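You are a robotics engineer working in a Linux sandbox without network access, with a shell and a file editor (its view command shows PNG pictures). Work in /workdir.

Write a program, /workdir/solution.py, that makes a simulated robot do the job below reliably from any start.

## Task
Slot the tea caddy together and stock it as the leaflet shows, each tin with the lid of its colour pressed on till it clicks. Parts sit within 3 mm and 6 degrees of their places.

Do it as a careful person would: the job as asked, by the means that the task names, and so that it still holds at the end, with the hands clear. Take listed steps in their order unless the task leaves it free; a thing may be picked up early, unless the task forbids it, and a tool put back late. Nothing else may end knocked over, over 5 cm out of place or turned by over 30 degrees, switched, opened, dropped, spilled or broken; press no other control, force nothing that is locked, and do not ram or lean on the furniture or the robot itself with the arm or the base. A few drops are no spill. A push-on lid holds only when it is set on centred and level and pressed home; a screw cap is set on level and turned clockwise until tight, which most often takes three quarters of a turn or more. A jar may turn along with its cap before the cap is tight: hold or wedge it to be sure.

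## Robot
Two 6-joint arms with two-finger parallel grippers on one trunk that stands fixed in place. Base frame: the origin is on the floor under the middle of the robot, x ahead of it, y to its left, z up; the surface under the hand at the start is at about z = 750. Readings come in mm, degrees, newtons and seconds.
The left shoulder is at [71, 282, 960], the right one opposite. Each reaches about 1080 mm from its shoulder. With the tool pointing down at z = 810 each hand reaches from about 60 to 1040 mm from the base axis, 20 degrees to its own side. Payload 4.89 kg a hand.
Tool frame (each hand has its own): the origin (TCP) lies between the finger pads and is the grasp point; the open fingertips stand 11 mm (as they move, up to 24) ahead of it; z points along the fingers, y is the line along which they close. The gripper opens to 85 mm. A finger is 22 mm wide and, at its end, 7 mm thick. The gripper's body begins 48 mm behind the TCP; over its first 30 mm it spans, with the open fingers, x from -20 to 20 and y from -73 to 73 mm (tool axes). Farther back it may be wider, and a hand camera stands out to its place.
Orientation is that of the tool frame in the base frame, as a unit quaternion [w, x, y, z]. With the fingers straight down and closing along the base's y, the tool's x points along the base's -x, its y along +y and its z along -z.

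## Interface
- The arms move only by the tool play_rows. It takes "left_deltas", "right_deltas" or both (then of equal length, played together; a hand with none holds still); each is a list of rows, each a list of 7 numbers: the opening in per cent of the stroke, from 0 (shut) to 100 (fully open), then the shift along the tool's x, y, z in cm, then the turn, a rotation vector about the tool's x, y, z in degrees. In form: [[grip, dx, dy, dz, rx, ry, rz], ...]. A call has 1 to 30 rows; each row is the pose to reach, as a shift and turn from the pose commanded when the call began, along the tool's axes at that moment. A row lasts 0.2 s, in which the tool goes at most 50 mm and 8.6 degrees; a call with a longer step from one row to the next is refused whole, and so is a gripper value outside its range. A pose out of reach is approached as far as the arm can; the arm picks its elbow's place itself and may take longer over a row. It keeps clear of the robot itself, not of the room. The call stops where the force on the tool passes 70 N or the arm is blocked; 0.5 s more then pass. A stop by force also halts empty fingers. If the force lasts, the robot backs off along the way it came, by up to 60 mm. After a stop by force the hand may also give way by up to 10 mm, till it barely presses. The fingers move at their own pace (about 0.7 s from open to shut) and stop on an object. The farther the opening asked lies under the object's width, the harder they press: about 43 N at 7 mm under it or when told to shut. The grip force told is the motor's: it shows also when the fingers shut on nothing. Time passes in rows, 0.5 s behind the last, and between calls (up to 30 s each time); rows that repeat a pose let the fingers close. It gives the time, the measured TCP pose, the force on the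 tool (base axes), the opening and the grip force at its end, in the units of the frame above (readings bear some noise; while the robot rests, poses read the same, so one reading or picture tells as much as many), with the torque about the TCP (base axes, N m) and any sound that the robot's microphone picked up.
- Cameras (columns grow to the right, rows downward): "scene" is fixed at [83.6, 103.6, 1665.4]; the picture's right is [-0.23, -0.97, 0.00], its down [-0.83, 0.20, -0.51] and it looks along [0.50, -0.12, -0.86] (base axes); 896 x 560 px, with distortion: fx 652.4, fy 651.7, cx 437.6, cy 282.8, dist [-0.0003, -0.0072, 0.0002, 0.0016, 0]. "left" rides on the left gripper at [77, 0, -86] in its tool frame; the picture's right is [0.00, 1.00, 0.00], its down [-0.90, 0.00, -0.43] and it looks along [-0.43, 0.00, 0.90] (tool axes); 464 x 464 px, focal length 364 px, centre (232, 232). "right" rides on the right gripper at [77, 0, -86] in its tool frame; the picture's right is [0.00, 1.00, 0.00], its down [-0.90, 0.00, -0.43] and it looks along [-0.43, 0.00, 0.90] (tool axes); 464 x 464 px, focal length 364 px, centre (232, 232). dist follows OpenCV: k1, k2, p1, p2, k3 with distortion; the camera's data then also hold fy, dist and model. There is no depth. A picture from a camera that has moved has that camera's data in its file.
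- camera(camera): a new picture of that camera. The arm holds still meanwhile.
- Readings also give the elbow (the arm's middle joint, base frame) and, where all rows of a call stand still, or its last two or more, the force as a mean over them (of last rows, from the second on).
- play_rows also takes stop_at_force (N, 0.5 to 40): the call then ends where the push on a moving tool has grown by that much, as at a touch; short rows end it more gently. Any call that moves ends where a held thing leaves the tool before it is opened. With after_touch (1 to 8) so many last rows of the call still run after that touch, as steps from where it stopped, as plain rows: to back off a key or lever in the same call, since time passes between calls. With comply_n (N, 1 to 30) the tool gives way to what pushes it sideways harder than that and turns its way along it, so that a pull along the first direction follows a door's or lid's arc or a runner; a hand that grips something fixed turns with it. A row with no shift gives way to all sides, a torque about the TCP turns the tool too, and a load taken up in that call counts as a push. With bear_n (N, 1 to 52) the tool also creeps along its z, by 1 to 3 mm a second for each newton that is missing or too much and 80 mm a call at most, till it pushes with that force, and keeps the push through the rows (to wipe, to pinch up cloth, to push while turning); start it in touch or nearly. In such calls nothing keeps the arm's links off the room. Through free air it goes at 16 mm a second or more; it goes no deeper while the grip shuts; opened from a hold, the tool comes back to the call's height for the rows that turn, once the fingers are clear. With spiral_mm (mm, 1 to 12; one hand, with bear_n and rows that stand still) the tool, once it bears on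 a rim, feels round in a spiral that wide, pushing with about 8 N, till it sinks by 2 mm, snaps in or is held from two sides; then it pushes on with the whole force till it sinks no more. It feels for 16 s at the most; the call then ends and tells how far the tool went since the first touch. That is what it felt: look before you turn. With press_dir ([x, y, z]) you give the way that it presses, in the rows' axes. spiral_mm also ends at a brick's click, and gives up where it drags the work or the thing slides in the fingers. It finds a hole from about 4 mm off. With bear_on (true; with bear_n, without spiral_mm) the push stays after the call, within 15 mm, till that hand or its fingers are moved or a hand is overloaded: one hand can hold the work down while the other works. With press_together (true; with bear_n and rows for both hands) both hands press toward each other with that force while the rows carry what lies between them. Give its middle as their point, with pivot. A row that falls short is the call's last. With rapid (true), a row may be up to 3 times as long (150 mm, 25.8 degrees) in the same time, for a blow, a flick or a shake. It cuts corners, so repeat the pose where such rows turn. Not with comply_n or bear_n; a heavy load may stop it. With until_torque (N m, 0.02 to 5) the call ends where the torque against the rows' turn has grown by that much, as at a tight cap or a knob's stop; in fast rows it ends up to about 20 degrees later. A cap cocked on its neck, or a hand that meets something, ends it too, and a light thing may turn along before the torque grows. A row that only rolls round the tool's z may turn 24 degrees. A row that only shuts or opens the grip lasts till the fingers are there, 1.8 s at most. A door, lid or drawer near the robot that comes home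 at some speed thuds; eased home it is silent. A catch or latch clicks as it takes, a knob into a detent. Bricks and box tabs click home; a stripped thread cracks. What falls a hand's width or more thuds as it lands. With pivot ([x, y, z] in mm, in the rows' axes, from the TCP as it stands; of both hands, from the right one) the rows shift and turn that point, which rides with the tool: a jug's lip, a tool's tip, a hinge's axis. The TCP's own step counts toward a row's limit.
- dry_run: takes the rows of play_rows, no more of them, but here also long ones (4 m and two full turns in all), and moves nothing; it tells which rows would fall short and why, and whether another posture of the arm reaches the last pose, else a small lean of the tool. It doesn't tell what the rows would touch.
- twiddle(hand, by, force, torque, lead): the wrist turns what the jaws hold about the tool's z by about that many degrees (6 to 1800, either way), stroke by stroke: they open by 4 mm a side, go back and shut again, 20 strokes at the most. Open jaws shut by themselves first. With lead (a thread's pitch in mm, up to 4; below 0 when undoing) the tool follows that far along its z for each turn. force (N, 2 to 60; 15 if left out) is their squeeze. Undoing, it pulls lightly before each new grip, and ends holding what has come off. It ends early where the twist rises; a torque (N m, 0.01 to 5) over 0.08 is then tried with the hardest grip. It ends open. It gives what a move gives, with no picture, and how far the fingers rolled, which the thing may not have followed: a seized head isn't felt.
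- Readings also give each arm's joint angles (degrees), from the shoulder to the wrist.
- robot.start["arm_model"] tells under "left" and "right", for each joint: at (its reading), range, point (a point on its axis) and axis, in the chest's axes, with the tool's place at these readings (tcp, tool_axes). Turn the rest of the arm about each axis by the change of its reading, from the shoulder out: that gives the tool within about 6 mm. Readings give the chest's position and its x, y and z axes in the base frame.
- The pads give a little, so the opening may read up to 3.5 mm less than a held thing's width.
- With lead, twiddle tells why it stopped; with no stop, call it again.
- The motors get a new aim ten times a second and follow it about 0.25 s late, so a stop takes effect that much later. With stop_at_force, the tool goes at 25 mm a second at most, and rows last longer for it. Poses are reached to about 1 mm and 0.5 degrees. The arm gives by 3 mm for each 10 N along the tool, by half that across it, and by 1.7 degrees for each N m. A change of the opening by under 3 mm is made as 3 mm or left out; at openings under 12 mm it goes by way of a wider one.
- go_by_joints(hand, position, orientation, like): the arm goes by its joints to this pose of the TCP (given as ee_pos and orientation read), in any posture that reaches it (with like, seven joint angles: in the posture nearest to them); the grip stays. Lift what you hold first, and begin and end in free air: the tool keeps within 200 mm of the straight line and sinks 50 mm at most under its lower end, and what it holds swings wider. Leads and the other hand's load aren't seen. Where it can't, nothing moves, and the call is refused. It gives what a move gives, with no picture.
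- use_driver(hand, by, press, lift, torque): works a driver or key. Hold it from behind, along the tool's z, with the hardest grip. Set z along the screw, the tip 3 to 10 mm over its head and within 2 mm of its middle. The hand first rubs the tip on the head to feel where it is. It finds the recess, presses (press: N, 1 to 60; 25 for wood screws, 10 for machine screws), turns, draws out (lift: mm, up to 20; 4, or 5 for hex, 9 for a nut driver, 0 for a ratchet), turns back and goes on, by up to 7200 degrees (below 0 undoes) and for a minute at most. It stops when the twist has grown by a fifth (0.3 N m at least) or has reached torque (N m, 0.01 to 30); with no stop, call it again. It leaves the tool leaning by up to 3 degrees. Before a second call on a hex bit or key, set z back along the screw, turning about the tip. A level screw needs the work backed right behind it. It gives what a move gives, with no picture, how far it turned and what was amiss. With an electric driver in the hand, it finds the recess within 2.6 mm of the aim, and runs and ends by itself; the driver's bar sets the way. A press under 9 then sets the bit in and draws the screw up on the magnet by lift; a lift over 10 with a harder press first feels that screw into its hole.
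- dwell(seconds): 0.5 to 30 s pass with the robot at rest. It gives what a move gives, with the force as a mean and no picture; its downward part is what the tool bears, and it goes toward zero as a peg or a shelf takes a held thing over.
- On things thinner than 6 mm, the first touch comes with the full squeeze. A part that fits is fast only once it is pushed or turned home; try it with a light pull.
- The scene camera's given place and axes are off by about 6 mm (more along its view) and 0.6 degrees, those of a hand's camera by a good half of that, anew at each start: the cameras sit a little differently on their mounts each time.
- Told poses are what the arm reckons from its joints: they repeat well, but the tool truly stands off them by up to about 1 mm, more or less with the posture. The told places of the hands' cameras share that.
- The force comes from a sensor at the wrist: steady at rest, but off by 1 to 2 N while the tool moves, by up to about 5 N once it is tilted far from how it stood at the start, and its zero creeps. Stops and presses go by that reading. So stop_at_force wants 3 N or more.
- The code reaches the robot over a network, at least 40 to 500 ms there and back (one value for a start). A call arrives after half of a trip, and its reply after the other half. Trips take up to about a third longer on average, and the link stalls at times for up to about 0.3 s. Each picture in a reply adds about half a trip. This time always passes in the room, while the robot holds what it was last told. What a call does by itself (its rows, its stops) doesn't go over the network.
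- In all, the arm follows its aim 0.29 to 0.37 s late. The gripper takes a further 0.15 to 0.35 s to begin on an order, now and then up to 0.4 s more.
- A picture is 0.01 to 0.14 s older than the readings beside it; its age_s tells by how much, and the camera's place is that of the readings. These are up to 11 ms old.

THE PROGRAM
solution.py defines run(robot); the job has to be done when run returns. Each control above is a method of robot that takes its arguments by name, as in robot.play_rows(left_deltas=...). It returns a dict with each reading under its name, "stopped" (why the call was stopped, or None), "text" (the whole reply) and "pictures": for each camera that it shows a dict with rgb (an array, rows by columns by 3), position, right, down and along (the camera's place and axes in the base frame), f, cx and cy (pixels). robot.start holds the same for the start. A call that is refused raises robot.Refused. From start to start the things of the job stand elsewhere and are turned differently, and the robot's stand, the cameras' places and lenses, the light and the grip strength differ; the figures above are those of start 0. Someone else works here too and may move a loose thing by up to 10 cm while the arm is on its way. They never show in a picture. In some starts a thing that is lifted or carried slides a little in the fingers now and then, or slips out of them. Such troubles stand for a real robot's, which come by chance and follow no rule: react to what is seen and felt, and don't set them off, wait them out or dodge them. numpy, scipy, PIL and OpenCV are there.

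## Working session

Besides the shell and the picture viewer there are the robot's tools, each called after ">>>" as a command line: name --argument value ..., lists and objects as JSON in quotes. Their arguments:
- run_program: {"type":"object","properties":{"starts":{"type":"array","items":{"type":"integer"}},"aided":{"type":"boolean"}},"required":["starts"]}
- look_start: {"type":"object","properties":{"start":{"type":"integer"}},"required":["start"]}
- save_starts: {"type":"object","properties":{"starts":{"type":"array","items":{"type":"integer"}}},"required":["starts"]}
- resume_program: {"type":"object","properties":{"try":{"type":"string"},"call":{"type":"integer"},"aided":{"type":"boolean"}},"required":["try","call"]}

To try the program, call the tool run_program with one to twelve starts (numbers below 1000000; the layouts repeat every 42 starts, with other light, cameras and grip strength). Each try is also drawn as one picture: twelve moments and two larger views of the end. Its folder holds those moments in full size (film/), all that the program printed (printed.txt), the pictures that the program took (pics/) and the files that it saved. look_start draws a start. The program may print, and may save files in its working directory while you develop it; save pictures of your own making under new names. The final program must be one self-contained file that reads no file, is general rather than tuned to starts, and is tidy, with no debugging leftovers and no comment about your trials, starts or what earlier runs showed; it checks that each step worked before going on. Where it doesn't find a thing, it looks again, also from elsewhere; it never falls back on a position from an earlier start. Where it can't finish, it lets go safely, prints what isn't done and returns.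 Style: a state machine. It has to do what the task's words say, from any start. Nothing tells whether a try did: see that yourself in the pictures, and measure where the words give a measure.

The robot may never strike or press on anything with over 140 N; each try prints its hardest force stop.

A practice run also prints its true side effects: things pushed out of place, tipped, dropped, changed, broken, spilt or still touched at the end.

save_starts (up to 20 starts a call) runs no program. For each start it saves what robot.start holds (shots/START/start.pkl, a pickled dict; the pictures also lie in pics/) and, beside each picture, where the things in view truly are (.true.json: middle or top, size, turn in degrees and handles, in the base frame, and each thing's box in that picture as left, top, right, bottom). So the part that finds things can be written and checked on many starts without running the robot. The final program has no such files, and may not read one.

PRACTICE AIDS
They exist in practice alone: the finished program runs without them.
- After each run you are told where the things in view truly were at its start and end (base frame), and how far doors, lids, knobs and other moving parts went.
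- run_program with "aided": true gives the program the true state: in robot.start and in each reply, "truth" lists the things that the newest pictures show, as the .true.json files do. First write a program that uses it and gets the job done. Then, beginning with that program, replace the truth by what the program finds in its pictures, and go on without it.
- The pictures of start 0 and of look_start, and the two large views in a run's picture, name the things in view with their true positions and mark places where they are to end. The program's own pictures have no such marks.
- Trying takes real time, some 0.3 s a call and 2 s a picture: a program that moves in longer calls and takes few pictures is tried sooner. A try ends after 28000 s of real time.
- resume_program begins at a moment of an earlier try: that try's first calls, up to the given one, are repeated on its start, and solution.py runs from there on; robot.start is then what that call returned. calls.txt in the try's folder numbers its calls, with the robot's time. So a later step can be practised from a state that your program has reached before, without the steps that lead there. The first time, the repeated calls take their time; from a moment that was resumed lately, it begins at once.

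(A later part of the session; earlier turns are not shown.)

```bash
cd /workdir; cat src/a_head.py src/b_solid.py src/c_arm.py
```

```text
"""Assembles and stocks the tea caddy. Lengths are in mm, angles in degrees, forces in N."""
import collections
import functools
import itertools
import re

import cv2
import numpy as np
from numpy.linalg import inv
from scipy import ndimage
from scipy.spatial.transform import Rotation

X, Y, Z = np.eye(3)
HANDS = ("left", "right")


# ---------------------------------------------------------------- poses

def unit(v):
    v = np.asarray(v, float)
    return v / np.maximum(np.linalg.norm(v, axis=-1, keepdims=True), 1e-12)


def turn(vector):
    return Rotation.from_rotvec(np.asarray(vector, float), degrees=True).as_matrix()


def turn_of(matrix):
    return Rotation.from_matrix(matrix[:3, :3]).as_rotvec(degrees=True)


def pose(position=(0, 0, 0), axes=None):
    T = np.eye(4)
    T[:3, 3] = position
    if axes is not None:
        T[:3, :3] = axes
    return T


def flat(position, yaw=0.0):
    return pose(position, turn(Z * yaw))


def apply(T, points):
    return np.asarray(points, float) @ T[:3, :3].T + T[:3, 3]


def shifted(T, by):
    return pose(T[:3, 3] + by, T[:3, :3])


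def lifted(T, height):
    return shifted(T, (height - T[2, 3]) * Z)


def nudged(T, step):
    """T shifted and turned along its own axes by the six numbers of step."""
    return T @ pose(step[:3], turn(step[3:6]))


def stepped(T, step, about):
    """T carried along as the pose about is nudged by step."""
    return nudged(about, step) @ inv(about) @ T


def between(A, B, share):
    return pose(A[:3, 3] + share * (B[:3, 3] - A[:3, 3]), A[:3, :3] @ turn(share * turn_of(inv(A) @ B)))


def apart(A, B):
    """The distance and the angle between two poses."""
    return np.linalg.norm(A[:3, 3] - B[:3, 3]), np.linalg.norm(turn_of(inv(A) @ B))


def heading(v):
    return np.degrees(np.arctan2(v[1], v[0]))


def wrap(angle, period=360.0):
    return (angle + period / 2) % period - period / 2


def angle_between(a, b):
    return np.degrees(np.arccos(np.clip(unit(a) @ unit(b), -1, 1)))


def hand_down(yaw, lean=0.0):
    """Tool axes with the fingers down and the camera facing yaw; lean tips the fingers that way."""
    return turn(Z * yaw) @ turn(Y * (180 - lean))


# ---------------------------------------------------------------- solids

class Solid:
    """A box, or a cylinder about its own z, given by its pose and half sizes."""

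    def __init__(self, T, half, cylinder=False):
        self.T, self.half, self.cylinder = T, np.asarray(half, float), cylinder

    def moved(self, T):
        return Solid(T @ self.T, self.half, self.cylinder)

    def local(self, points):
        return (points - self.T[:3, 3]) @ self.T[:3, :3]

    def distance(self, points):
        q = np.abs(self.local(points))
        if self.cylinder:
            d = np.stack([np.hypot(q[..., 0], q[..., 1]) - self.half[0], q[..., 2] - self.half[2]], -1)
        else:
            d = q - self.half
        return np.linalg.norm(np.maximum(d, 0), axis=-1) + np.minimum(d.max(-1), 0)

    def hides(self, eye, points, grow=0.0):
        """For each point: whether the solid, grown by so much, lies between it and the eye."""
        start, half = self.local(eye), np.maximum(self.half + grow, 0.01)
        way = self.local(points) - start
        way = np.where(np.abs(way) < 1e-9, 1e-9, way)
        one, other = (-half - start) / way, (half - start) / way
        enter, leave = np.minimum(one, other).max(-1), np.maximum(one, other).min(-1)
        if self.cylinder:
            a, b = (way[..., :2] ** 2).sum(-1), way[..., :2] @ start[:2]
            root = np.sqrt(np.maximum(b * b - a * (start[:2] @ start[:2] - half[0] ** 2), 0))
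            enter, leave = np.maximum(enter, (-b - root) / a), np.minimum(leave, (-b + root) / a)
        return (enter < leave) & (enter < 1) & (leave > 0)

    def skin(self, spacing):
        """Points on the surface, at most about spacing apart."""
        steps = [np.linspace(-h, h, max(2, int(np.ceil(2 * h / spacing)) + 1)) for h in self.half]
        grid = np.stack(np.meshgrid(*steps), -1).reshape(-1, 3)
        grid = grid[(np.abs(grid) > self.half - 1e-6).any(1)]
        if self.cylinder:
            grid[:, :2] *= (np.abs(grid[:, :2]).max(1) / np.maximum(np.hypot(*grid[:, :2].T), 1e-9))[:, None]
        return apply(self.T, grid)

    def corners(self):
        return self.skin(self.half[0] / 3 if self.cylinder else np.inf)


def box(low, high):
    low, high = np.array(low, float), np.array(high, float)
    return Solid(pose((low + high) / 2), np.abs(high - low) / 2)


def drum(radius, low, high):
    return Solid(pose((0, 0, (low + high) / 2)), (radius, radius, (high - low) / 2), cylinder=True)


def nearest(points, solids, limit=60.0):
    """The distance of each point from the nearest solid, cut off at limit."""
    found = np.full(points.shape[:-1], limit)
    cloud = points.reshape(-1, 3)
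    low, high = cloud.min(0), cloud.max(0)
    for solid in solids:
        extent = np.abs(solid.T[:3, :3]) @ solid.half + limit
        if (solid.T[:3, 3] + extent > low).all() and (solid.T[:3, 3] - extent < high).all():
            found = np.minimum(found, solid.distance(points))
    return found


# ---------------------------------------------------------------- the gripper

STROKE = 85.0
FINGER_HALF_WIDTH = 11.0
CAMERA_TILT = 25.5
CAMERA_MOUNT = pose((77.0, 0.0, -85.55), turn(-Y * CAMERA_TILT) @ turn(Z * 90))


def fingertip(opening):
    """How far the fingertips stand ahead of the TCP."""
    return np.sqrt(57.15 ** 2 - (opening / 2 - 5) ** 2) - 32.5


def finger_solids(opening):
    """Pads, pad carriers and links of both fingers, in the tool frame."""
    def link(a, b, half_width, half_thickness):
        middle, way = (np.array(a) + b) / 2, np.array(b) - a
        return Solid(pose((0, *middle), turn(X * heading(way))),
                     (half_width, np.linalg.norm(way) / 2 + 3, half_thickness))

    y, tip = opening / 2, fingertip(opening)
    pivot, knuckle = (y + 8.2, tip - 43), (y + 26, tip - 47)
    driver = (np.interp(opening, (0, 52, 85), (57, 62, 63)), np.interp(opening, (0, 52, 85), (-61, -74, -85)))
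    one = [box((-FINGER_HALF_WIDTH, y, tip - 37.5), (FINGER_HALF_WIDTH, y + 7, tip)),
           box((-8, y + 7, tip - 40), (8, y + 13, tip - 5)),
           link(pivot, knuckle, 13.5, 6.5), link(knuckle, driver, 13.5, 6.5), link(pivot, (13.2, -75), 19.5, 6.5)]
    return one + [solid.moved(flat((0, 0, 0), 180)) for solid in one]


PALM_SOLIDS = [box((-20, -25, -64), (20, 25, -48)), box((-20, -43, -97), (20, 43, -64)), drum(38, -160, -97),
               box((-56, -16, -120), (-28, 16, -80)), box((62, -17, -115), (98, 17, -80))]


@functools.lru_cache(maxsize=None)
def hand_points(opening):
    """Points on the hand; the coarser they lie, the more the part is padded."""
    fingers = finger_solids(opening)
    fine = [solid.skin(5.5) for solid in fingers[0:2] + fingers[5:7]]
    coarse = [Solid(solid.T, solid.half + padding, solid.cylinder).skin(spacing)
              for solids, padding, spacing in ((fingers[2:5] + fingers[7:], 1.5, 10), (PALM_SOLIDS, 4, 15)) for solid in solids]
    return np.vstack(fine + coarse)

# ---------------------------------------------------------------- the arms

class Trouble(Exception):
    """A step did not work out; the state machine decides how to go on."""


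class NoWay(Trouble):
    """An arm cannot get to where it should."""


class Lost(Trouble):
    """A fixture has been searched for in vain."""


UPPER_ARM, FOREARM, WRIST_SIDE, WRIST_AHEAD, WRIST_TO_TCP = 425.0, 392.2, 134.0, 100.0, 242.0
REACH = (156.0, 803.0)
ROLL_LIMIT = 168.0
ARM_MARGIN = 12.0
ROW_SHIFT, ROW_TURN, CALL_ROWS = 40.0, 7.5, 30


class Arm:
    """One arm: its kinematics, the room that it takes up, and its moves."""

    def __init__(self, robot, hand, readings):
        self.robot, self.hand, self.readings = robot, hand, readings
        self.side = 1 if hand == "left" else -1
        self.shoulder = np.add(readings["chest position"], robot.start["arm_model"][hand]["point"][0])
        self.offsets, self.shift = [], np.zeros(3)
        self.note_offset(robot.start["pictures"][hand])
        self.aim = self.tool
        self.grip = min(self.opening, STROKE)
        self.load, self.heard = None, []
        self.mount, self.grey = np.zeros(6), None
        self.calibrated, self.parked, self.barred = False, False, []

    @property
    def reading(self):
        w, x, y, z = self.readings[self.hand + "_orientation"]
        return pose(self.readings[self.hand + "_ee_pos"], Rotation.from_quat([x, y, z, w]).as_matrix())

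    @property
    def tool(self):
        """The measured pose, in the frame in which the cameras' pictures are read."""
        return shifted(self.reading, np.median(self.offsets, 0) + self.shift)

    def note_offset(self, picture):
        self.offsets.append(picture["position"] - apply(self.reading, CAMERA_MOUNT[:3, 3]))

    @property
    def opening(self):
        return self.readings[self.hand + "_opening"]

    @property
    def force(self):
        return np.array(self.readings[self.hand + "_force"])

    def posture(self, poses):
        """For tool poses: how far within reach they are, the swing and roll angles, and balls that fill the links."""
        poses = np.asarray(poses).reshape(-1, 4, 4)
        x, z = poses[:, :3, 0], poses[:, :3, 2]
        wrist = poses[:, :3, 3] - WRIST_TO_TCP * z - self.shoulder
        radius = np.hypot(wrist[:, 0], wrist[:, 1])
        swing = np.arctan2(wrist[:, 1], wrist[:, 0]) + self.side * np.arcsin(np.minimum(WRIST_SIDE / radius, 1))
        out = np.stack([np.cos(swing), np.sin(swing), 0 * swing], -1)
        left = np.cross(Z, out)
        ahead = unit(np.cross(z, left))
        roll = np.degrees(np.arctan2((x * np.cross(z, ahead)).sum(1), -(x * ahead).sum(1)))
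        outward = self.side * left
        second = wrist - WRIST_AHEAD * ahead
        first = second + WRIST_SIDE * outward
        span = np.linalg.norm(first, axis=1)
        along = np.clip((UPPER_ARM ** 2 - FOREARM ** 2 + span ** 2) / (2 * span), -UPPER_ARM, UPPER_ARM)
        elbow = unit(first) * along[:, None] + np.cross(unit(first), left) * np.sqrt(UPPER_ARM ** 2 - along ** 2)[:, None]
        reachable = ((span > REACH[0]) & (span < REACH[1]) & (np.abs(roll) < ROLL_LIMIT) & (radius > WRIST_SIDE + 45)
                     & (np.abs((z * left).sum(1)) < 0.9) & (np.abs(swing) < np.radians(160)))
        balls = [(0 * elbow, 70)] + [(elbow * s - 138 * outward, 68 if s in (0, 1) else 52) for s in np.linspace(0, 1, 7)]
        balls += [(elbow, 66)] + [(elbow + (first - elbow) * s, 44) for s in np.linspace(0.15, 0.85, 6)]
        balls += [(first + 25 * outward, 52), (first - 50 * outward, 44), (second - 25 * ahead, 50), (second, 50),
                  (wrist - 25 * z, 50), (wrist, 50), (wrist + 60 * z, 44)]
        centres = np.stack([centre for centre, _ in balls], 1) + self.shoulder
        for barred in self.barred:
            reachable &= np.linalg.norm(centres - barred, axis=2).max(1) > 25
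        within = np.where(reachable, np.minimum(span - REACH[0], REACH[1] - span), 0)
        return within, np.degrees(swing), roll, centres, np.array([r for _, r in balls], float)

    def solids(self, T=None):
        """The room that this arm takes up, now or at T, as the other arm has to mind it."""
        T = self.aim if T is None else T
        _, _, _, centres, radii = self.posture(T)
        balls = [drum(r, -r, r).moved(pose(c)) for c, r in zip(centres[0], radii)]
        return balls + [box((-60, -80, -160), (100, 80, 30)).moved(T)]

    def perches(self):
        """Poses in which the arm may wait, the usual one first."""
        for height, bearing, radius in itertools.product((1120, 1250), (40, 25, 10, 0, -15, -30, 65, 90), (300, 380)):
            way = turn(Z * self.side * bearing) @ X
            yield pose(self.shoulder * (1, 1, 0) + radius * way + height * Z, hand_down(heading(way)))

    def keeps_off(self, T, solids, margin=0.0):
        """Whether at T both the links and the hand have room to spare."""
        return self.arm_clearance(T, solids)[0] > margin and self.hand_clearance(T, self.swept(), solids)[0] > 22

    def arm_clearance(self, poses, solids):
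        """For each pose, the room to spare round the links; far below zero where it is out of reach."""
        poses = np.asarray(poses).reshape(-1, 4, 4)
        within, _, _, centres, radii = self.posture(poses)
        spare = (nearest(centres[:, 3:], solids, 130.0) - radii[3:]).min(1)
        marks = np.array([[0, 0, 0], [0, 45, -60], [0, -45, -60], [70, 0, -97], [-25, 0, -100], [0, 0, -150]], float)
        hand = marks @ poses[:, :3, :3].transpose(0, 2, 1) + poses[:, None, :3, 3]
        hand = np.concatenate([hand, centres[:, -3:]], 1)
        gaps = np.linalg.norm(hand[:, :, None] - centres[:, None, :8], axis=-1) - radii[:8] - 40
        return np.where(within > 0, np.min([spare, gaps.min((1, 2)), within + ARM_MARGIN / 2], 0) - ARM_MARGIN, -1000.0)

    @staticmethod
    def hand_clearance(poses, points, solids):
        """For each pose, the least distance of these points of the tool frame from the solids."""
        poses = np.asarray(poses).reshape(-1, 4, 4)
        parts = [poses[i:i + 12] for i in range(0, len(poses), 12)]
        return np.concatenate([nearest(points @ p[:, :3, :3].transpose(0, 2, 1) + p[:, None, :3, 3], solids, 30.0).min(1)
                               for p in parts])

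    def leg(self, A, B, step=ROW_SHIFT):
        """Poses from A to B, a row apart. The hand swings round the way that the wrist's range allows."""
        _, swing, roll, _, _ = self.posture([A, B])
        _, _, z, w = Rotation.from_matrix(B[:3, :3] @ A[:3, :3].T).as_quat()
        expected = swing[1] - swing[0] + roll[1] - roll[0]
        yaw = expected + wrap(2 * np.degrees(np.arctan2(z, w)) - expected)
        rest = turn_of(A[:3, :3].T @ turn(-Z * yaw) @ B[:3, :3])
        way = B[:3, 3] - A[:3, 3]
        rate = np.linalg.norm(Z * yaw + A[:3, :3] @ rest)
        count = int(np.ceil(max(np.linalg.norm(way) / step, rate / ROW_TURN, 1)))
        return [pose(A[:3, 3] + s * way, turn(Z * yaw * s) @ A[:3, :3] @ turn(rest * s))
                for s in np.linspace(0, 1, count + 1)[1:]]

    def swept(self):
        """Points of the hand and of what it holds, in the tool frame."""
        points = hand_points(round(self.opening))
        if self.load is not None:
            points = np.vstack([points, apply(self.load.in_hand, self.load.shape.skin)])
        return points

    def route(self, goal, solids, start=None, points=None):
        """Poses to pass on a free way to goal, or None."""
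        start = self.aim if start is None else start
        points = self.swept() if points is None else points
        ends = np.array([start, goal])
        need_hand = np.minimum(self.hand_clearance(ends, points, solids) - 0.5, 18.0)
        need_arm = min(self.arm_clearance(ends, solids).min() - 1, 0.0)
        if self.arm_clearance(goal, solids)[0] < -ARM_MARGIN / 2:
            return None

        def free(A, B):
            path = np.array([A] + self.leg(A, B, 12.0))
            if np.abs(np.diff(self.posture(path)[2])).max() > 90:
                return False
            if A is start and need_arm < -100:
                path = path[np.argmax(self.posture(path)[0] > 0):]
            if self.arm_clearance(path, solids).min() < max(need_arm, -100):
                return False
            away = np.linalg.norm(path[:, None, :3, 3] - ends[:, :3, 3], axis=-1)
            need = np.minimum((need_hand + 0.15 * np.maximum(away - 70, 0)).min(1), 18.0)
            return (self.hand_clearance(path, points, solids) >= need).all()

        def exits(T, height):
            rise = max(height - T[2, 3], 0.0)
            inward = unit((self.shoulder - T[:3, 3]) * (1, 1, 0))
            for way in (Z, Z + 0.35 * inward, T[:3, 2] / min(T[2, 2], -0.5), Z + inward, Z - 0.5 * inward):
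                yield shifted(T, rise * way)

        if free(start, goal):
            return [goal]
        for height in (900.0, 960.0, 1030.0, 1110.0):
            up = next((T for T in exits(start, height) if free(start, T)), None)
            over = next((T for T in exits(goal, height) if free(T, goal)), None)
            if up is None or over is None:
                continue
            if free(up, over):
                return [up, over, goal]
            for bearing, radius in itertools.product((30, 55, 5), (520, 380)):
                middle = self.shoulder + turn(-Z * self.side * bearing) @ (radius * X)
                middle[2] = height + 40
                first, second = pose(middle, up[:3, :3]), pose(middle, over[:3, :3])
                if free(up, first) and free(first, second) and free(second, over):
                    return [up, first, second, over, goal]
        return None

    def play(self, poses, grip=None, **options):
        """One call of rows through these poses. Returns why it stopped, or None."""
        self.grip = self.grip if grip is None else min(grip, STROKE)
        steps = [inv(self.aim) @ T for T in poses]
        rows = [[100 * self.grip / STROKE, *map(float, D[:3, 3] / 10), *map(float, turn_of(D))] for D in steps]
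        reply = self.robot.play_rows(**{self.hand + "_deltas": rows}, **options)
        self.readings.update(reply)
        self.heard += re.findall(r"heard: (.*)", reply["text"])
        stopped, tool = reply["stopped"], self.tool
        if stopped and "row's line" in stopped:
            line = [between(A, B, s) for A, B in zip([self.aim] + poses, poses) for s in np.linspace(0, 1, 21)]
            self.aim = min(line, key=lambda T: sum(apart(T, tool)))
        else:
            self.aim = tool if stopped else poses[-1]
        return stopped

    def heard_click(self):
        return any("snap" in sound or "click" in sound for sound in self.heard)

    def settle(self):
        """In free air the arm stands where it was sent; if it does not, go on from where it is."""
        gap, angle = apart(self.aim, self.tool)
        if gap > 1.6 or angle > 0.8:
            self.play([self.aim] * 2)
            gap, angle = apart(self.aim, self.tool)
            if gap > 1.6 or angle > 0.8:
                self.aim = self.tool

    def move(self, *goals, grip=None, step=ROW_SHIFT):
        """Goes through the poses in free air, easing into each."""
        for _ in range(2):
            path = []
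            for A, B in zip((self.aim,) + goals, goals):
                if max(apart(A, B)) > 0.05 or B is goals[-1]:
                    leg = self.leg(A, B, step)
                    path += leg[:-1] + [between(([A] + leg)[-2], B, 0.7), B]
            while path:
                count = min(len(path), CALL_ROWS)
                while np.abs(np.cumsum([apart(A, B)[1] for A, B in zip([self.aim] + path, path[:count])]))[-1] > 170:
                    count -= 1
                stopped = self.play(path[:count], grip)
                path = path[count:]
                self.check_load()
                if stopped:
                    raise Trouble(f"the {self.hand} arm {stopped}")
            self.settle()
            if apart(self.aim, goals[-1])[0] < 0.01:
                return
            goals = goals[-1:]
        if apart(self.tool, goals[-1])[0] > 3:
            self.fall_short(goals[-1])

    def bar(self, goal):
        """Notes a posture that the arm has turned out not to get to, so that the next plan does not count on it."""
        self.barred.append(self.posture(goal)[3][0])

    def fall_short(self, goal):
        self.bar(goal)
        self.aim = self.tool
        raise Trouble(f"the {self.hand} arm fell short of its goal")

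    def holds(self, width, slack=0.0):
        """Whether the fingers have stopped on something of about that width, which may lie askew between them."""
        return width - min(6.0, 0.6 * width) < self.opening < width + 3 + 1.5 * slack

    def check_load(self):
        if self.load is not None and not self.holds(self.load.width):
            raise Trouble(f"the {self.load.name} slipped out of the fingers")

        self.play([self.aim], opening)

    def feel(self, *goals, force, step):
        """Goes through the poses until the push has grown by force. Returns whether it touched."""
        path, stopped = [T for A, B in zip((self.aim,) + goals, goals) for T in self.leg(A, B, step)], None
        while path and not stopped:
            stopped, path = self.play(path[:CALL_ROWS], stop_at_force=force), path[CALL_ROWS:]
            self.check_load()
        if "robot's body" in (stopped or "") or not stopped and apart(self.aim, self.tool)[0] > 4 + np.linalg.norm(self.force) / 2:
            self.fall_short(goals[-1])
        return bool(stopped)

    def grope(self, radius):
        """Bears down lightly and feels round in a spiral until what is held sinks in."""
        down = self.aim[:3, :3].T @ -Z
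        self.play([self.aim] * 2, bear_n=10, spiral_mm=radius, press_dir=[float(v) for v in down])
        self.aim = self.tool
        self.check_load()

    def picture(self):
        picture = self.robot.camera(camera=self.hand)["pictures"][self.hand]
        self.note_offset(picture)
        view = View({**picture, "position": picture["position"] + self.shift}, self)
        if apart(self.aim, view.tool)[0] < 1.6:
            self.aim = between(self.aim, view.tool, 0.3)
        return view
```

```bash
cd /workdir; cat src/e_parts.py src/g_stock.py
```

```text
# ---------------------------------------------------------------- the parts
# Each shape's origin is the middle of its underside. The caddy's x runs from left to right, its y to the back.

TABLE_Z = 750.0
TABLE_WIDTH = 695.0
BASE_TOP, GROOVE_FLOOR, PITCH = 20.0, 10.0, 68.0
WALL_TOP = BASE_TOP + 44.0
NOTCH_DEPTH = 22.0
TRAY_TOP, FIN_TOP = 6.0, 26.5
RACK_FLOOR, RACK_PITCH = 8.0, 34.0
TIN_HEIGHT, POT_HEIGHT, LID_HEIGHT, CLIP_HEIGHT = 74.0, 70.0, 14.0, 21.0
CLIP_DEPTH, LID_SEAT = 17.4, 66.6
TEA_COLOURS, POT_COLOURS = ("green", "red", "yellow"), ("white", "brown", "blue")


def outline(x0, y0, x1, y1, z):
    corners = [(x0, y0, z), (x1, y0, z), (x1, y1, z), (x0, y1, z)]
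    return list(zip(corners, corners[1:] + corners[:1]))


def box_lines(x0, y0, z0, x1, y1, z1):
    return (outline(x0, y0, x1, y1, z0) + outline(x0, y0, x1, y1, z1)
            + [((x, y, z0), (x, y, z1)) for x in (x0, x1) for y in (y0, y1)])


def wall_shape(length, height, notches, from_top):
    """A 5 mm board along x with notches in its upper or lower edge."""
    cut, back = (height, 0.0) if from_top else (0.0, height)
    floor = height - NOTCH_DEPTH if from_top else NOTCH_DEPTH
    lead = cut + 1.5 * np.sign(floor - cut)
    ends = [-length / 2] + [x + side * 2.8 for x in notches for side in (-1, 1)] + [length / 2]
    detail, lines = [box((ends[0], -2.5, back), (ends[-1], 2.5, floor))], []
    for x0, x1 in zip(ends[::2], ends[1::2]):
        detail.append(box((x0, -2.5, back), (x1, 2.5, lead)))
        detail.append(box((x0 + 1.5 * (x0 > ends[0]), -2.5, back), (x1 - 1.5 * (x1 < ends[-1]), 2.5, cut)))
        lines += [((x0 + 1, y, cut), (x1 - 1, y, cut)) for y in (-2.5, 2.5)]
    for y in (-2.5, 2.5):
        lines += [((ends[0], y, back), (ends[-1], y, back))] + [((x, y, 0), (x, y, height)) for x in (ends[0], ends[-1])]
        lines += [((x, y, floor), (x, y, lead)) for x in ends[1:-1]] + [((x - 2.2, y, floor), (x + 2.2, y, floor)) for x in notches]
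    lines += [((x, -2.2, z), (x, 2.2, z)) for x in (ends[0], ends[-1]) for z in (0, height)]
    lines += [((x, -2.2, z), (x, 2.2, z)) for x in ends[1:-1] for z in (floor, lead)]
    return Shape([box((ends[0], -2.5, 0), (ends[-1], 2.5, height))], lines, detail=detail)


def joined(parts, spacing):
    """One shape made of (shape, pose) pairs."""
    return Shape([solid for shape, T in parts for solid in shape.at(T)],
                 [apply(T, line) for shape, T in parts for line in shape.lines
                  if np.linalg.norm(np.subtract(*line)) > 30], spacing=spacing,
                 detail=[solid.moved(T) for shape, T in parts for solid in shape.detail])


GROOVES = PITCH * np.array([-1.5, -0.5, 0.5, 1.5])
BASE = Shape([box((-123, -90, 0), (123, 90, BASE_TOP))], outline(-123, -90, 123, 90, BASE_TOP))
GROOVED_BASE = Shape(BASE.solids, BASE.lines + [((x + s, -78, BASE_TOP), (x + s, 78, BASE_TOP)) for x in GROOVES for s in (-3, 3)])
SHORT_WALL = wall_shape(160, 54, (-PITCH, 0, PITCH), True)
LONG_WALL = wall_shape(228, 44, GROOVES, False)
TALL_WALL = wall_shape(228, 105, GROOVES, False)
WALL_NAMES = {SHORT_WALL: "short wall", LONG_WALL: "long wall", TALL_WALL: "tall wall"}
WALL_PLACES = ([(SHORT_WALL, flat((x, 0, GROOVE_FLOOR), 90)) for x in GROOVES]
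               + [(shape, flat((0, y, BASE_TOP))) for shape, y in zip((LONG_WALL, LONG_WALL, TALL_WALL), (-PITCH, 0, PITCH))])
TIN = Shape([drum(26, 0, 64), drum(24, 60, TIN_HEIGHT)], rims=[(26, 0), (24.3, 73.1), (22.65, 73.7)], sides=[(26.25, 2, 60)],
            spacing=3, detail=[drum(26, 0, 62), drum(24.2, 60, 72.9), drum(22.65, 60, 73.7)])
POT = Shape([drum(25, 0, POT_HEIGHT), drum(22, 60, 88)], rims=[(25, 0), (25.1, POT_HEIGHT), (22.8, POT_HEIGHT)],
            sides=[(25.15, 2, 68)], spacing=3, detail=[drum(25, 0, POT_HEIGHT), drum(20.5, 60, 86)])
LID = Shape([drum(27.3, 0, LID_HEIGHT)], rims=[(27.3, 0), (27.2, LID_HEIGHT - 0.2)], sides=[(27.3, 1, 13)], spacing=3)
# The radii and heights at which a pot and a lid show their open ends, toward where and up to what angle.
MARKS = {POT: ((6, 14), (76, 80, 84), Z, 100), LID: ((22.5, 23.5), (0,), -Z, 62)}
CLIP = Shape([box((-20, -5.5, 0), (20, 5.5, CLIP_HEIGHT))], box_lines(-20, -5.5, 0, 20, 5.5, CLIP_HEIGHT), spacing=2)

TABLE = Shape([box((0, 0, -40), (TABLE_WIDTH, 1200, 0))],
              [((0, 0, 0), (TABLE_WIDTH, 0, 0))] + [((x, 0, 0), (x, 700, 0)) for x in (0, TABLE_WIDTH)], spacing=10)
ROOM_WALL = box((TABLE_WIDTH, -2000, -750), (TABLE_WIDTH + 400, 2500, 1500))
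TRAY = Shape([box((-130, -145, 0), (130, 145, TRAY_TOP))] + [box((x - 20, -124, 0), (x + 20, -119.4, FIN_TOP)) for x in (-80, 4, 88)],
             outline(-130, -145, 130, 145, TRAY_TOP), spacing=8)
RACK = Shape([box((-126, -60, 0), (126, 60, 22))], outline(-126, -60, 126, 60, 22), spacing=8)
RACK_WALLS = [TALL_WALL, LONG_WALL, LONG_WALL] + [SHORT_WALL] * 4
SHEET = pose((0, 0, 8.5), turn(X * 59.7))
LEAFLET = Shape([box((-210, 0, -4), (210, 299, 0)).moved(SHEET), box((-210, 0, 0), (210, 170, 4)),
                 box((-210, 100, 0), (210, 170, 170))],
                [apply(SHEET, line) for line in outline(-210, 0, 210, 299, 0)], spacing=8)
LEAFLET.detail = []
PLAN_MIDDLE, PLAN_PITCH, PLAN_TINS, PLAN_POTS, PLAN_CLIPS = 100.6, 25.6, 58.0, 32.5, 19.3
ROBOT_BODY = [box((-110, -520, 0), (150, 520, 800)), drum(45, 800, 1500).moved(pose((-40, 0, 0))),
              drum(70, 790, 900).moved(pose((60, 420, 0))), drum(70, 790, 900).moved(pose((60, -420, 0)))]

# The middles of the areas in which the fixtures are searched for, along the table's axes.
BASE_ON_TABLE, RACK_ON_TABLE = flat((185, 160, 0)), flat((199, 390, 0))
TRAY_ON_TABLE, LEAFLET_ON_TABLE = flat((485, 185, 0)), flat((320, 550, 0))
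STOCK_AREA, LEAFLET_AREA = box((0, 0, 0), (TABLE_WIDTH, 1200, 120)), box((0, 490, 0), (TABLE_WIDTH - 130, 1200, 275))


def rack_slot(index):
    return flat(((index - 3) * RACK_PITCH, 0, RACK_FLOOR), 90)


FULL_RACK = joined([(shape, rack_slot(i)) for i, shape in enumerate(RACK_WALLS)], 8)
ON_TABLE = (8, 8, 1.0, 0, 0, 3)


# ---------------------------------------------------------------- finding loose things

CLEAR, SURE, SEEN = 0.82, 0.68, 0.45
SLOT_CONTRAST, BUSYNESS = 0.12, 4.5


def merit_of(found):
    return found[1]


def flipped(shape, T):
    """The pose at T with the other end up."""
    return T @ pose(2 * shape.solids[0].T[:3, 3], turn(X * 180))


def resting(shape, poses, platforms):
    """Level poses brought down on the table or the nearest platform, or tipped where they lie across its edge."""
    poses = np.array(poses).reshape(-1, 4, 4)
    platform = min(platforms, key=lambda solid: solid.distance(poses[:, :3, 3].mean(0)))
    floor, rise = platform.T[2, 3] - platform.half[2], 2 * platform.half[2]
    corners = shape.solids[0].corners() @ poses[:, :3, :3].transpose(0, 2, 1)
    poses[:, 2, 3] = floor - corners[..., 2].min(1)
    middle = (poses[:, :3, 3] + corners.mean(1)) * (1, 1, 0) + floor * Z
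    local = platform.local(middle)
    beyond = (local - np.clip(local, -platform.half, platform.half)) * (1, 1, 0) @ platform.T[:3, :3].T
    outside, away = np.linalg.norm(beyond, axis=1), unit(beyond)
    extent = ((corners - corners.mean(1, keepdims=True)) * away[:, None]).sum(2).max(1)
    tilt = np.where((outside > 0) & (outside < extent), np.degrees(np.arctan2(rise, outside + extent)), 0)
    tipping, heel = turn(np.cross(Z, away) * tilt[:, None]), middle + away * extent[:, None]
    poses[:, :3, 3] = heel + (tipping @ (poses[:, :3, 3] - heel)[..., None])[..., 0] + rise * (outside == 0)[:, None] * Z
    poses[:, :3, :3] = tipping @ poses[:, :3, :3]
    return poses


def colour_share(shape, T, colour, views, hiders=(), expected=False):
    """How much of the thing's visible body shows that colour; where little of it shows, an expected one gets the benefit."""
    skin, shares = shape.solids[0].skin(min(4.0, shape.solids[0].half.min() / 2)), []
    skin = skin[skin[:, 2] < 62] if shape is TIN else skin
    for view in views:
        eye = apply(inv(T), view.eye)
        seen = ~np.any([solid.hides(eye, skin, -0.3) for solid in shape.solids], 0)
        points = apply(T, skin[seen & (shape.solids[0].distance(skin + unit(eye - skin)) > 0.15)])
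        uv = view.project(points[view.sees(points, hiders)])
        shares.extend(lookup(view.likeness(colour), uv))
    return float(np.sum(shares) + expected * max(20 - len(shares), 0)) / max(len(shares), 20)


def colour_peaks(colour, size, height, views, table, known, count):
    """Places on the table where the views agree on a patch of that colour at that height, among no known things."""
    step, frame, sums = 3.0, table @ pose((0, 0, height)), 0
    for view in views:
        free = view.clear * ~view.cover(known, 2)
        image = view.likeness(colour) * (view.cover(TABLE.at(table)) if colour == "white" else 1)
        sums = sums + plan_view(view, np.dstack([image * free, free]), frame, (TABLE_WIDTH, 800), step)
    votes = ndimage.gaussian_filter(sums[..., 0] / (sums[..., 1] + 0.7), size / 4 / step)
    rows, columns = np.nonzero((votes == ndimage.maximum_filter(votes, 9)) & (votes > 0.03))
    return [apply(table, (columns[i] * step, rows[i] * step, 0)) for i in np.argsort(-votes[rows, columns])[:count]]


def stances(shape, place, platforms, stance):
    """Poses in which a thing may rest, turned by stance, with its middle near this place."""
    oblong = not shape.solids[0].cylinder or stance[2, 2] < 0.5
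    span, step = (12, 2) if shape is CLIP else (27, 3)
    level = pose_grid(pose(place), x=(span, step), y=(span, step), **({"rz": (90, 7.5)} if oblong else {}))
    return resting(shape, level @ pose(axes=stance) @ pose(-shape.solids[0].T[:3, 3]), platforms)


def best_of(shape, poses, views, hiders, tolerance):
    """Of many poses near each other, the one whose edges fit best."""
    groups = np.round(poses[:, :3, 0] / 0.5) @ (1, 10, 100)
    scores = np.zeros(len(poses))
    for group in np.unique(groups):
        scores[groups == group] = edge_scores(shape, poses[groups == group], views, hiders, tolerance, 60)
    return poses[scores.argmax()]


def nearest_views(views, place, count, hiders=()):
    """The views that show a place best: near, and with nothing in the way."""
    marks = place + np.vstack([18 * np.eye(3), -18 * np.eye(3)[:2]])
    merits = [view.sees(marks, hiders).mean() ** 2 / np.linalg.norm(view.eye - place) for view in views]
    return [views[i] for i in np.argsort(merits)[::-1][:count] if merits[i] > 0]


def fit_loose(shape, colour, T, views, hiders, play=None, expected=False):
    """The pose fitted from near T, and a merit from 0 to 1 for how well edges and colour bear it out.

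    With play, the thing keeps its height and tilt; it may shift so far along its x and y and turn so far.
    A thing that is expected there needs to show less of its colour than one that is searched for."""
    slack = (6, 6, 2, 5, 5, 0) if shape.solids[0].cylinder else (5, 5, 3, 8, 8, 8) if shape is CLIP else (3, 2, 2, 2, 1, 1)
    about = T
    if play is not None:
        yaw = play[2] if abs(T[2, 2]) < 0.8 else min(play[2], slack[5])
        slack, about = (*play[:2], 0.05, 0.05, 0.05, yaw), flat(T[:3, 3], heading(T[:3, 0]))
    T, support = refine(shape, T, views, slack, hiders, (3, 2.5, 2, 1.5), about=about)
    return T, support * min(1.0, colour_share(shape, T, colour, views, hiders, expected) / (0.25 if expected else 0.55))


def slot_contrast(shape, T, views, hiders):
    """How clearly the views show a slot along the underside of a clip at T; None if they do not show that face."""
    length, thickness, _ = shape.solids[0].half
    x, y = np.meshgrid(np.linspace(-0.75, 0.75, 12) * length, np.linspace(-0.65, 0.65, 13) * thickness)
    points = apply(T, np.stack([x, y, 0 * x], -1))
    contrasts = []
    for view in views:
        seen = view.sees(points.reshape(-1, 3), hiders).reshape(x.shape).all(0)
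        if seen.sum() > 4 and angle_between(-T[:3, 2], view.eye - points[6, 6]) < 62:
            profile = np.median(lookup(view.smooth, view.project(points[:, seen])).sum(2), 1)
            bends = profile - np.linspace(profile[0], profile[-1], len(profile))
            contrasts.append(np.ptp(bends) / (profile.max() + 30))
    return max(contrasts, default=None)


def busyness(shape, T, views, hiders):
    """How much detail the views show where a pot at T has its sticks, or a lid its inner rim; None if that is hidden."""
    radii, heights, outward, most = MARKS[shape]
    marks = apply(T, [turn(Z * angle) @ (r, 0, z) for angle in range(0, 360, 10) for r in radii for z in heights])
    found = []
    for view in views:
        if angle_between(T[:3, :3] @ outward, view.eye - marks.mean(0)) < most:
            xx, _, yy = lookup(view.gradients(1.1), view.project(marks[view.sees(marks, hiders)])).T
            found += list(np.sqrt(xx + yy))
    return np.median(found) if len(found) > 20 else None


def right_way_up(shape, T, views, hiders):
    """T, or T with the other end up if the views show the open end of a clip, a lid or a pot there."""
    measure, usual = (slot_contrast, SLOT_CONTRAST) if shape is CLIP else (busyness, BUSYNESS)
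    ends = [(end, measure(shape, end, views, hiders)) for end in (T, flipped(shape, T))]
    return max(((end, usual if sign is None else sign) for end, sign in ends), key=merit_of)[0]


def fit_near(shape, colour, place, views, platforms, fins, known):
    """The likeliest pose of a loose thing whose middle is near this place, and its merit."""
    starts = [stances(shape, place, platforms, stance) for stance in [np.eye(3)] + [turn(X * 90)] * (shape is CLIP)]
    if shape is CLIP:
        starts += [pose_grid(fin.T @ pose((0, 0, FIN_TOP / 2 - CLIP_DEPTH)), x=(8, 2), z=(2, 2))
                   for fin in fins if fin.distance(place) < 20]
    return max((fit_loose(shape, colour, best_of(shape, poses, views, known, 2.5), views, known) for poses in starts), key=merit_of)


def find_loose(shape, colour, views, table, platforms, fins, known):
    """The likeliest pose of a loose thing among the known solids, and its merit."""
    size, height = 2 * shape.solids[0].half[0], min(2 * shape.solids[0].half[2], 20)
    height = POT_HEIGHT + 5 if shape is POT and colour == "white" else height
    best = None, 0.0
    for place in colour_peaks(colour, size, height, views, table, known, 8):
        near = nearest_views(views, place + height * Z, 5, known)
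        found = fit_near(shape, colour, place, near, platforms, fins, known) if near else best
        if near and 0.3 < found[1] < 0.8:
            middle = apply(found[0], shape.solids[0].T[:3, 3])
            found = max(found, fit_near(shape, colour, middle, near, platforms, fins, known), key=merit_of)
        if found[1] > best[1] and TABLE.solids[0].distance(apply(inv(table), found[0][:3, 3]) * (1, 1, 0)) < 2:
            best = found
        if best[1] > 0.7:
            break
    return best


def tumbled(shape, colour, place, views, platforms, known, alike):
    """The likeliest few poses of a thing that may lie or lean any way near this place, also on other things."""
    body, found = shape.solids[0], []
    spacing, steps, grid = ((16, (360, 30, 15, 15, 15), pose_grid(np.eye(4), x=(32, 4), y=(32, 4))) if body.cylinder else
                            (45, (10,) * 5, pose_grid(np.eye(4), x=(56, 8), y=(64, 4))))
    inside = Solid(body.T, 0.85 * body.half, body.cylinder).skin(spacing)
    colours = [np.dstack([view.likeness(colour), 1 + 0 * view.clear]) * (view.clear * ~view.cover(alike, 2))[..., None]
               for view in views]
    lifts = (0, 22, 44, 66) if nearest(place + 30 * Z, known) < 40 else (0,)
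    for tilt, step in zip((0, 25, 47, 69, 90), steps):
        for yaw in range(0, 360, step):
            low = resting(shape, flat(place, yaw) @ grid @ pose(axes=turn(X * tilt)) @ inv(body.T), platforms)
            for lift in lifts:
                poses = pose(lift * Z) @ low
                points = inside @ poses[:, :3, :3].transpose(0, 2, 1) + poses[:, None, :3, 3]
                votes, counts = sum(lookup(image, view.project(points)).sum(1) for image, view in zip(colours, views)).T
                shares = votes / (counts + len(inside) / 2)
                likely = np.argsort(-shares)[:40]
                if shares.max() > 0.2:
                    scores = edge_scores(shape, poses[likely], views, known, 4.0, 60) * shares[likely]
                    found.append((poses[likely[scores.argmax()]], scores.max()))
    return [T for T, _ in sorted(found, key=merit_of)[-10:]]


def find_fallen(shape, colour, last_seen, views, table, platforms, known, alike):
    """The likeliest pose of a round thing or a wall that may have fallen over, and its merit.

    Those of the known solids that are alike in colour are left out of the pictures."""
    body = shape.solids[0]

    def fitted(T):
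        if not body.cylinder:
            T = sweep(shape, T, near, known, T @ body.T, y=(12, 3), z=(8, 4), ry=(6, 2), rz=(15, 3))
            T = sweep(shape, T, near, known, T @ body.T, x=(16, 2), y=(4, 2), z=(4, 2), rx=(12, 4))
        T, _ = refine(shape, T, near, (6, 6, 6, 10, 10, 0 if body.cylinder else 5), known, (7, 5, 4), about=T @ body.T)
        return fit_loose(shape, colour, T, near, known)

    best = None, 0.0
    peaks = colour_peaks(colour, 50, 30, views, table, known if body.cylinder else alike, 3)
    for place in peaks + [lifted(pose(last_seen), table[2, 3])[:3, 3]]:
        near = nearest_views(views, place + 60 * Z, 5, known)
        starts = tumbled(shape, colour, place, near, platforms, known, alike) if near and best[1] < SURE else []
        if starts:
            found = max(map(fitted, starts), key=merit_of)
            best = max(best, found, fitted(flipped(shape, found[0])), key=merit_of)
    return best
```

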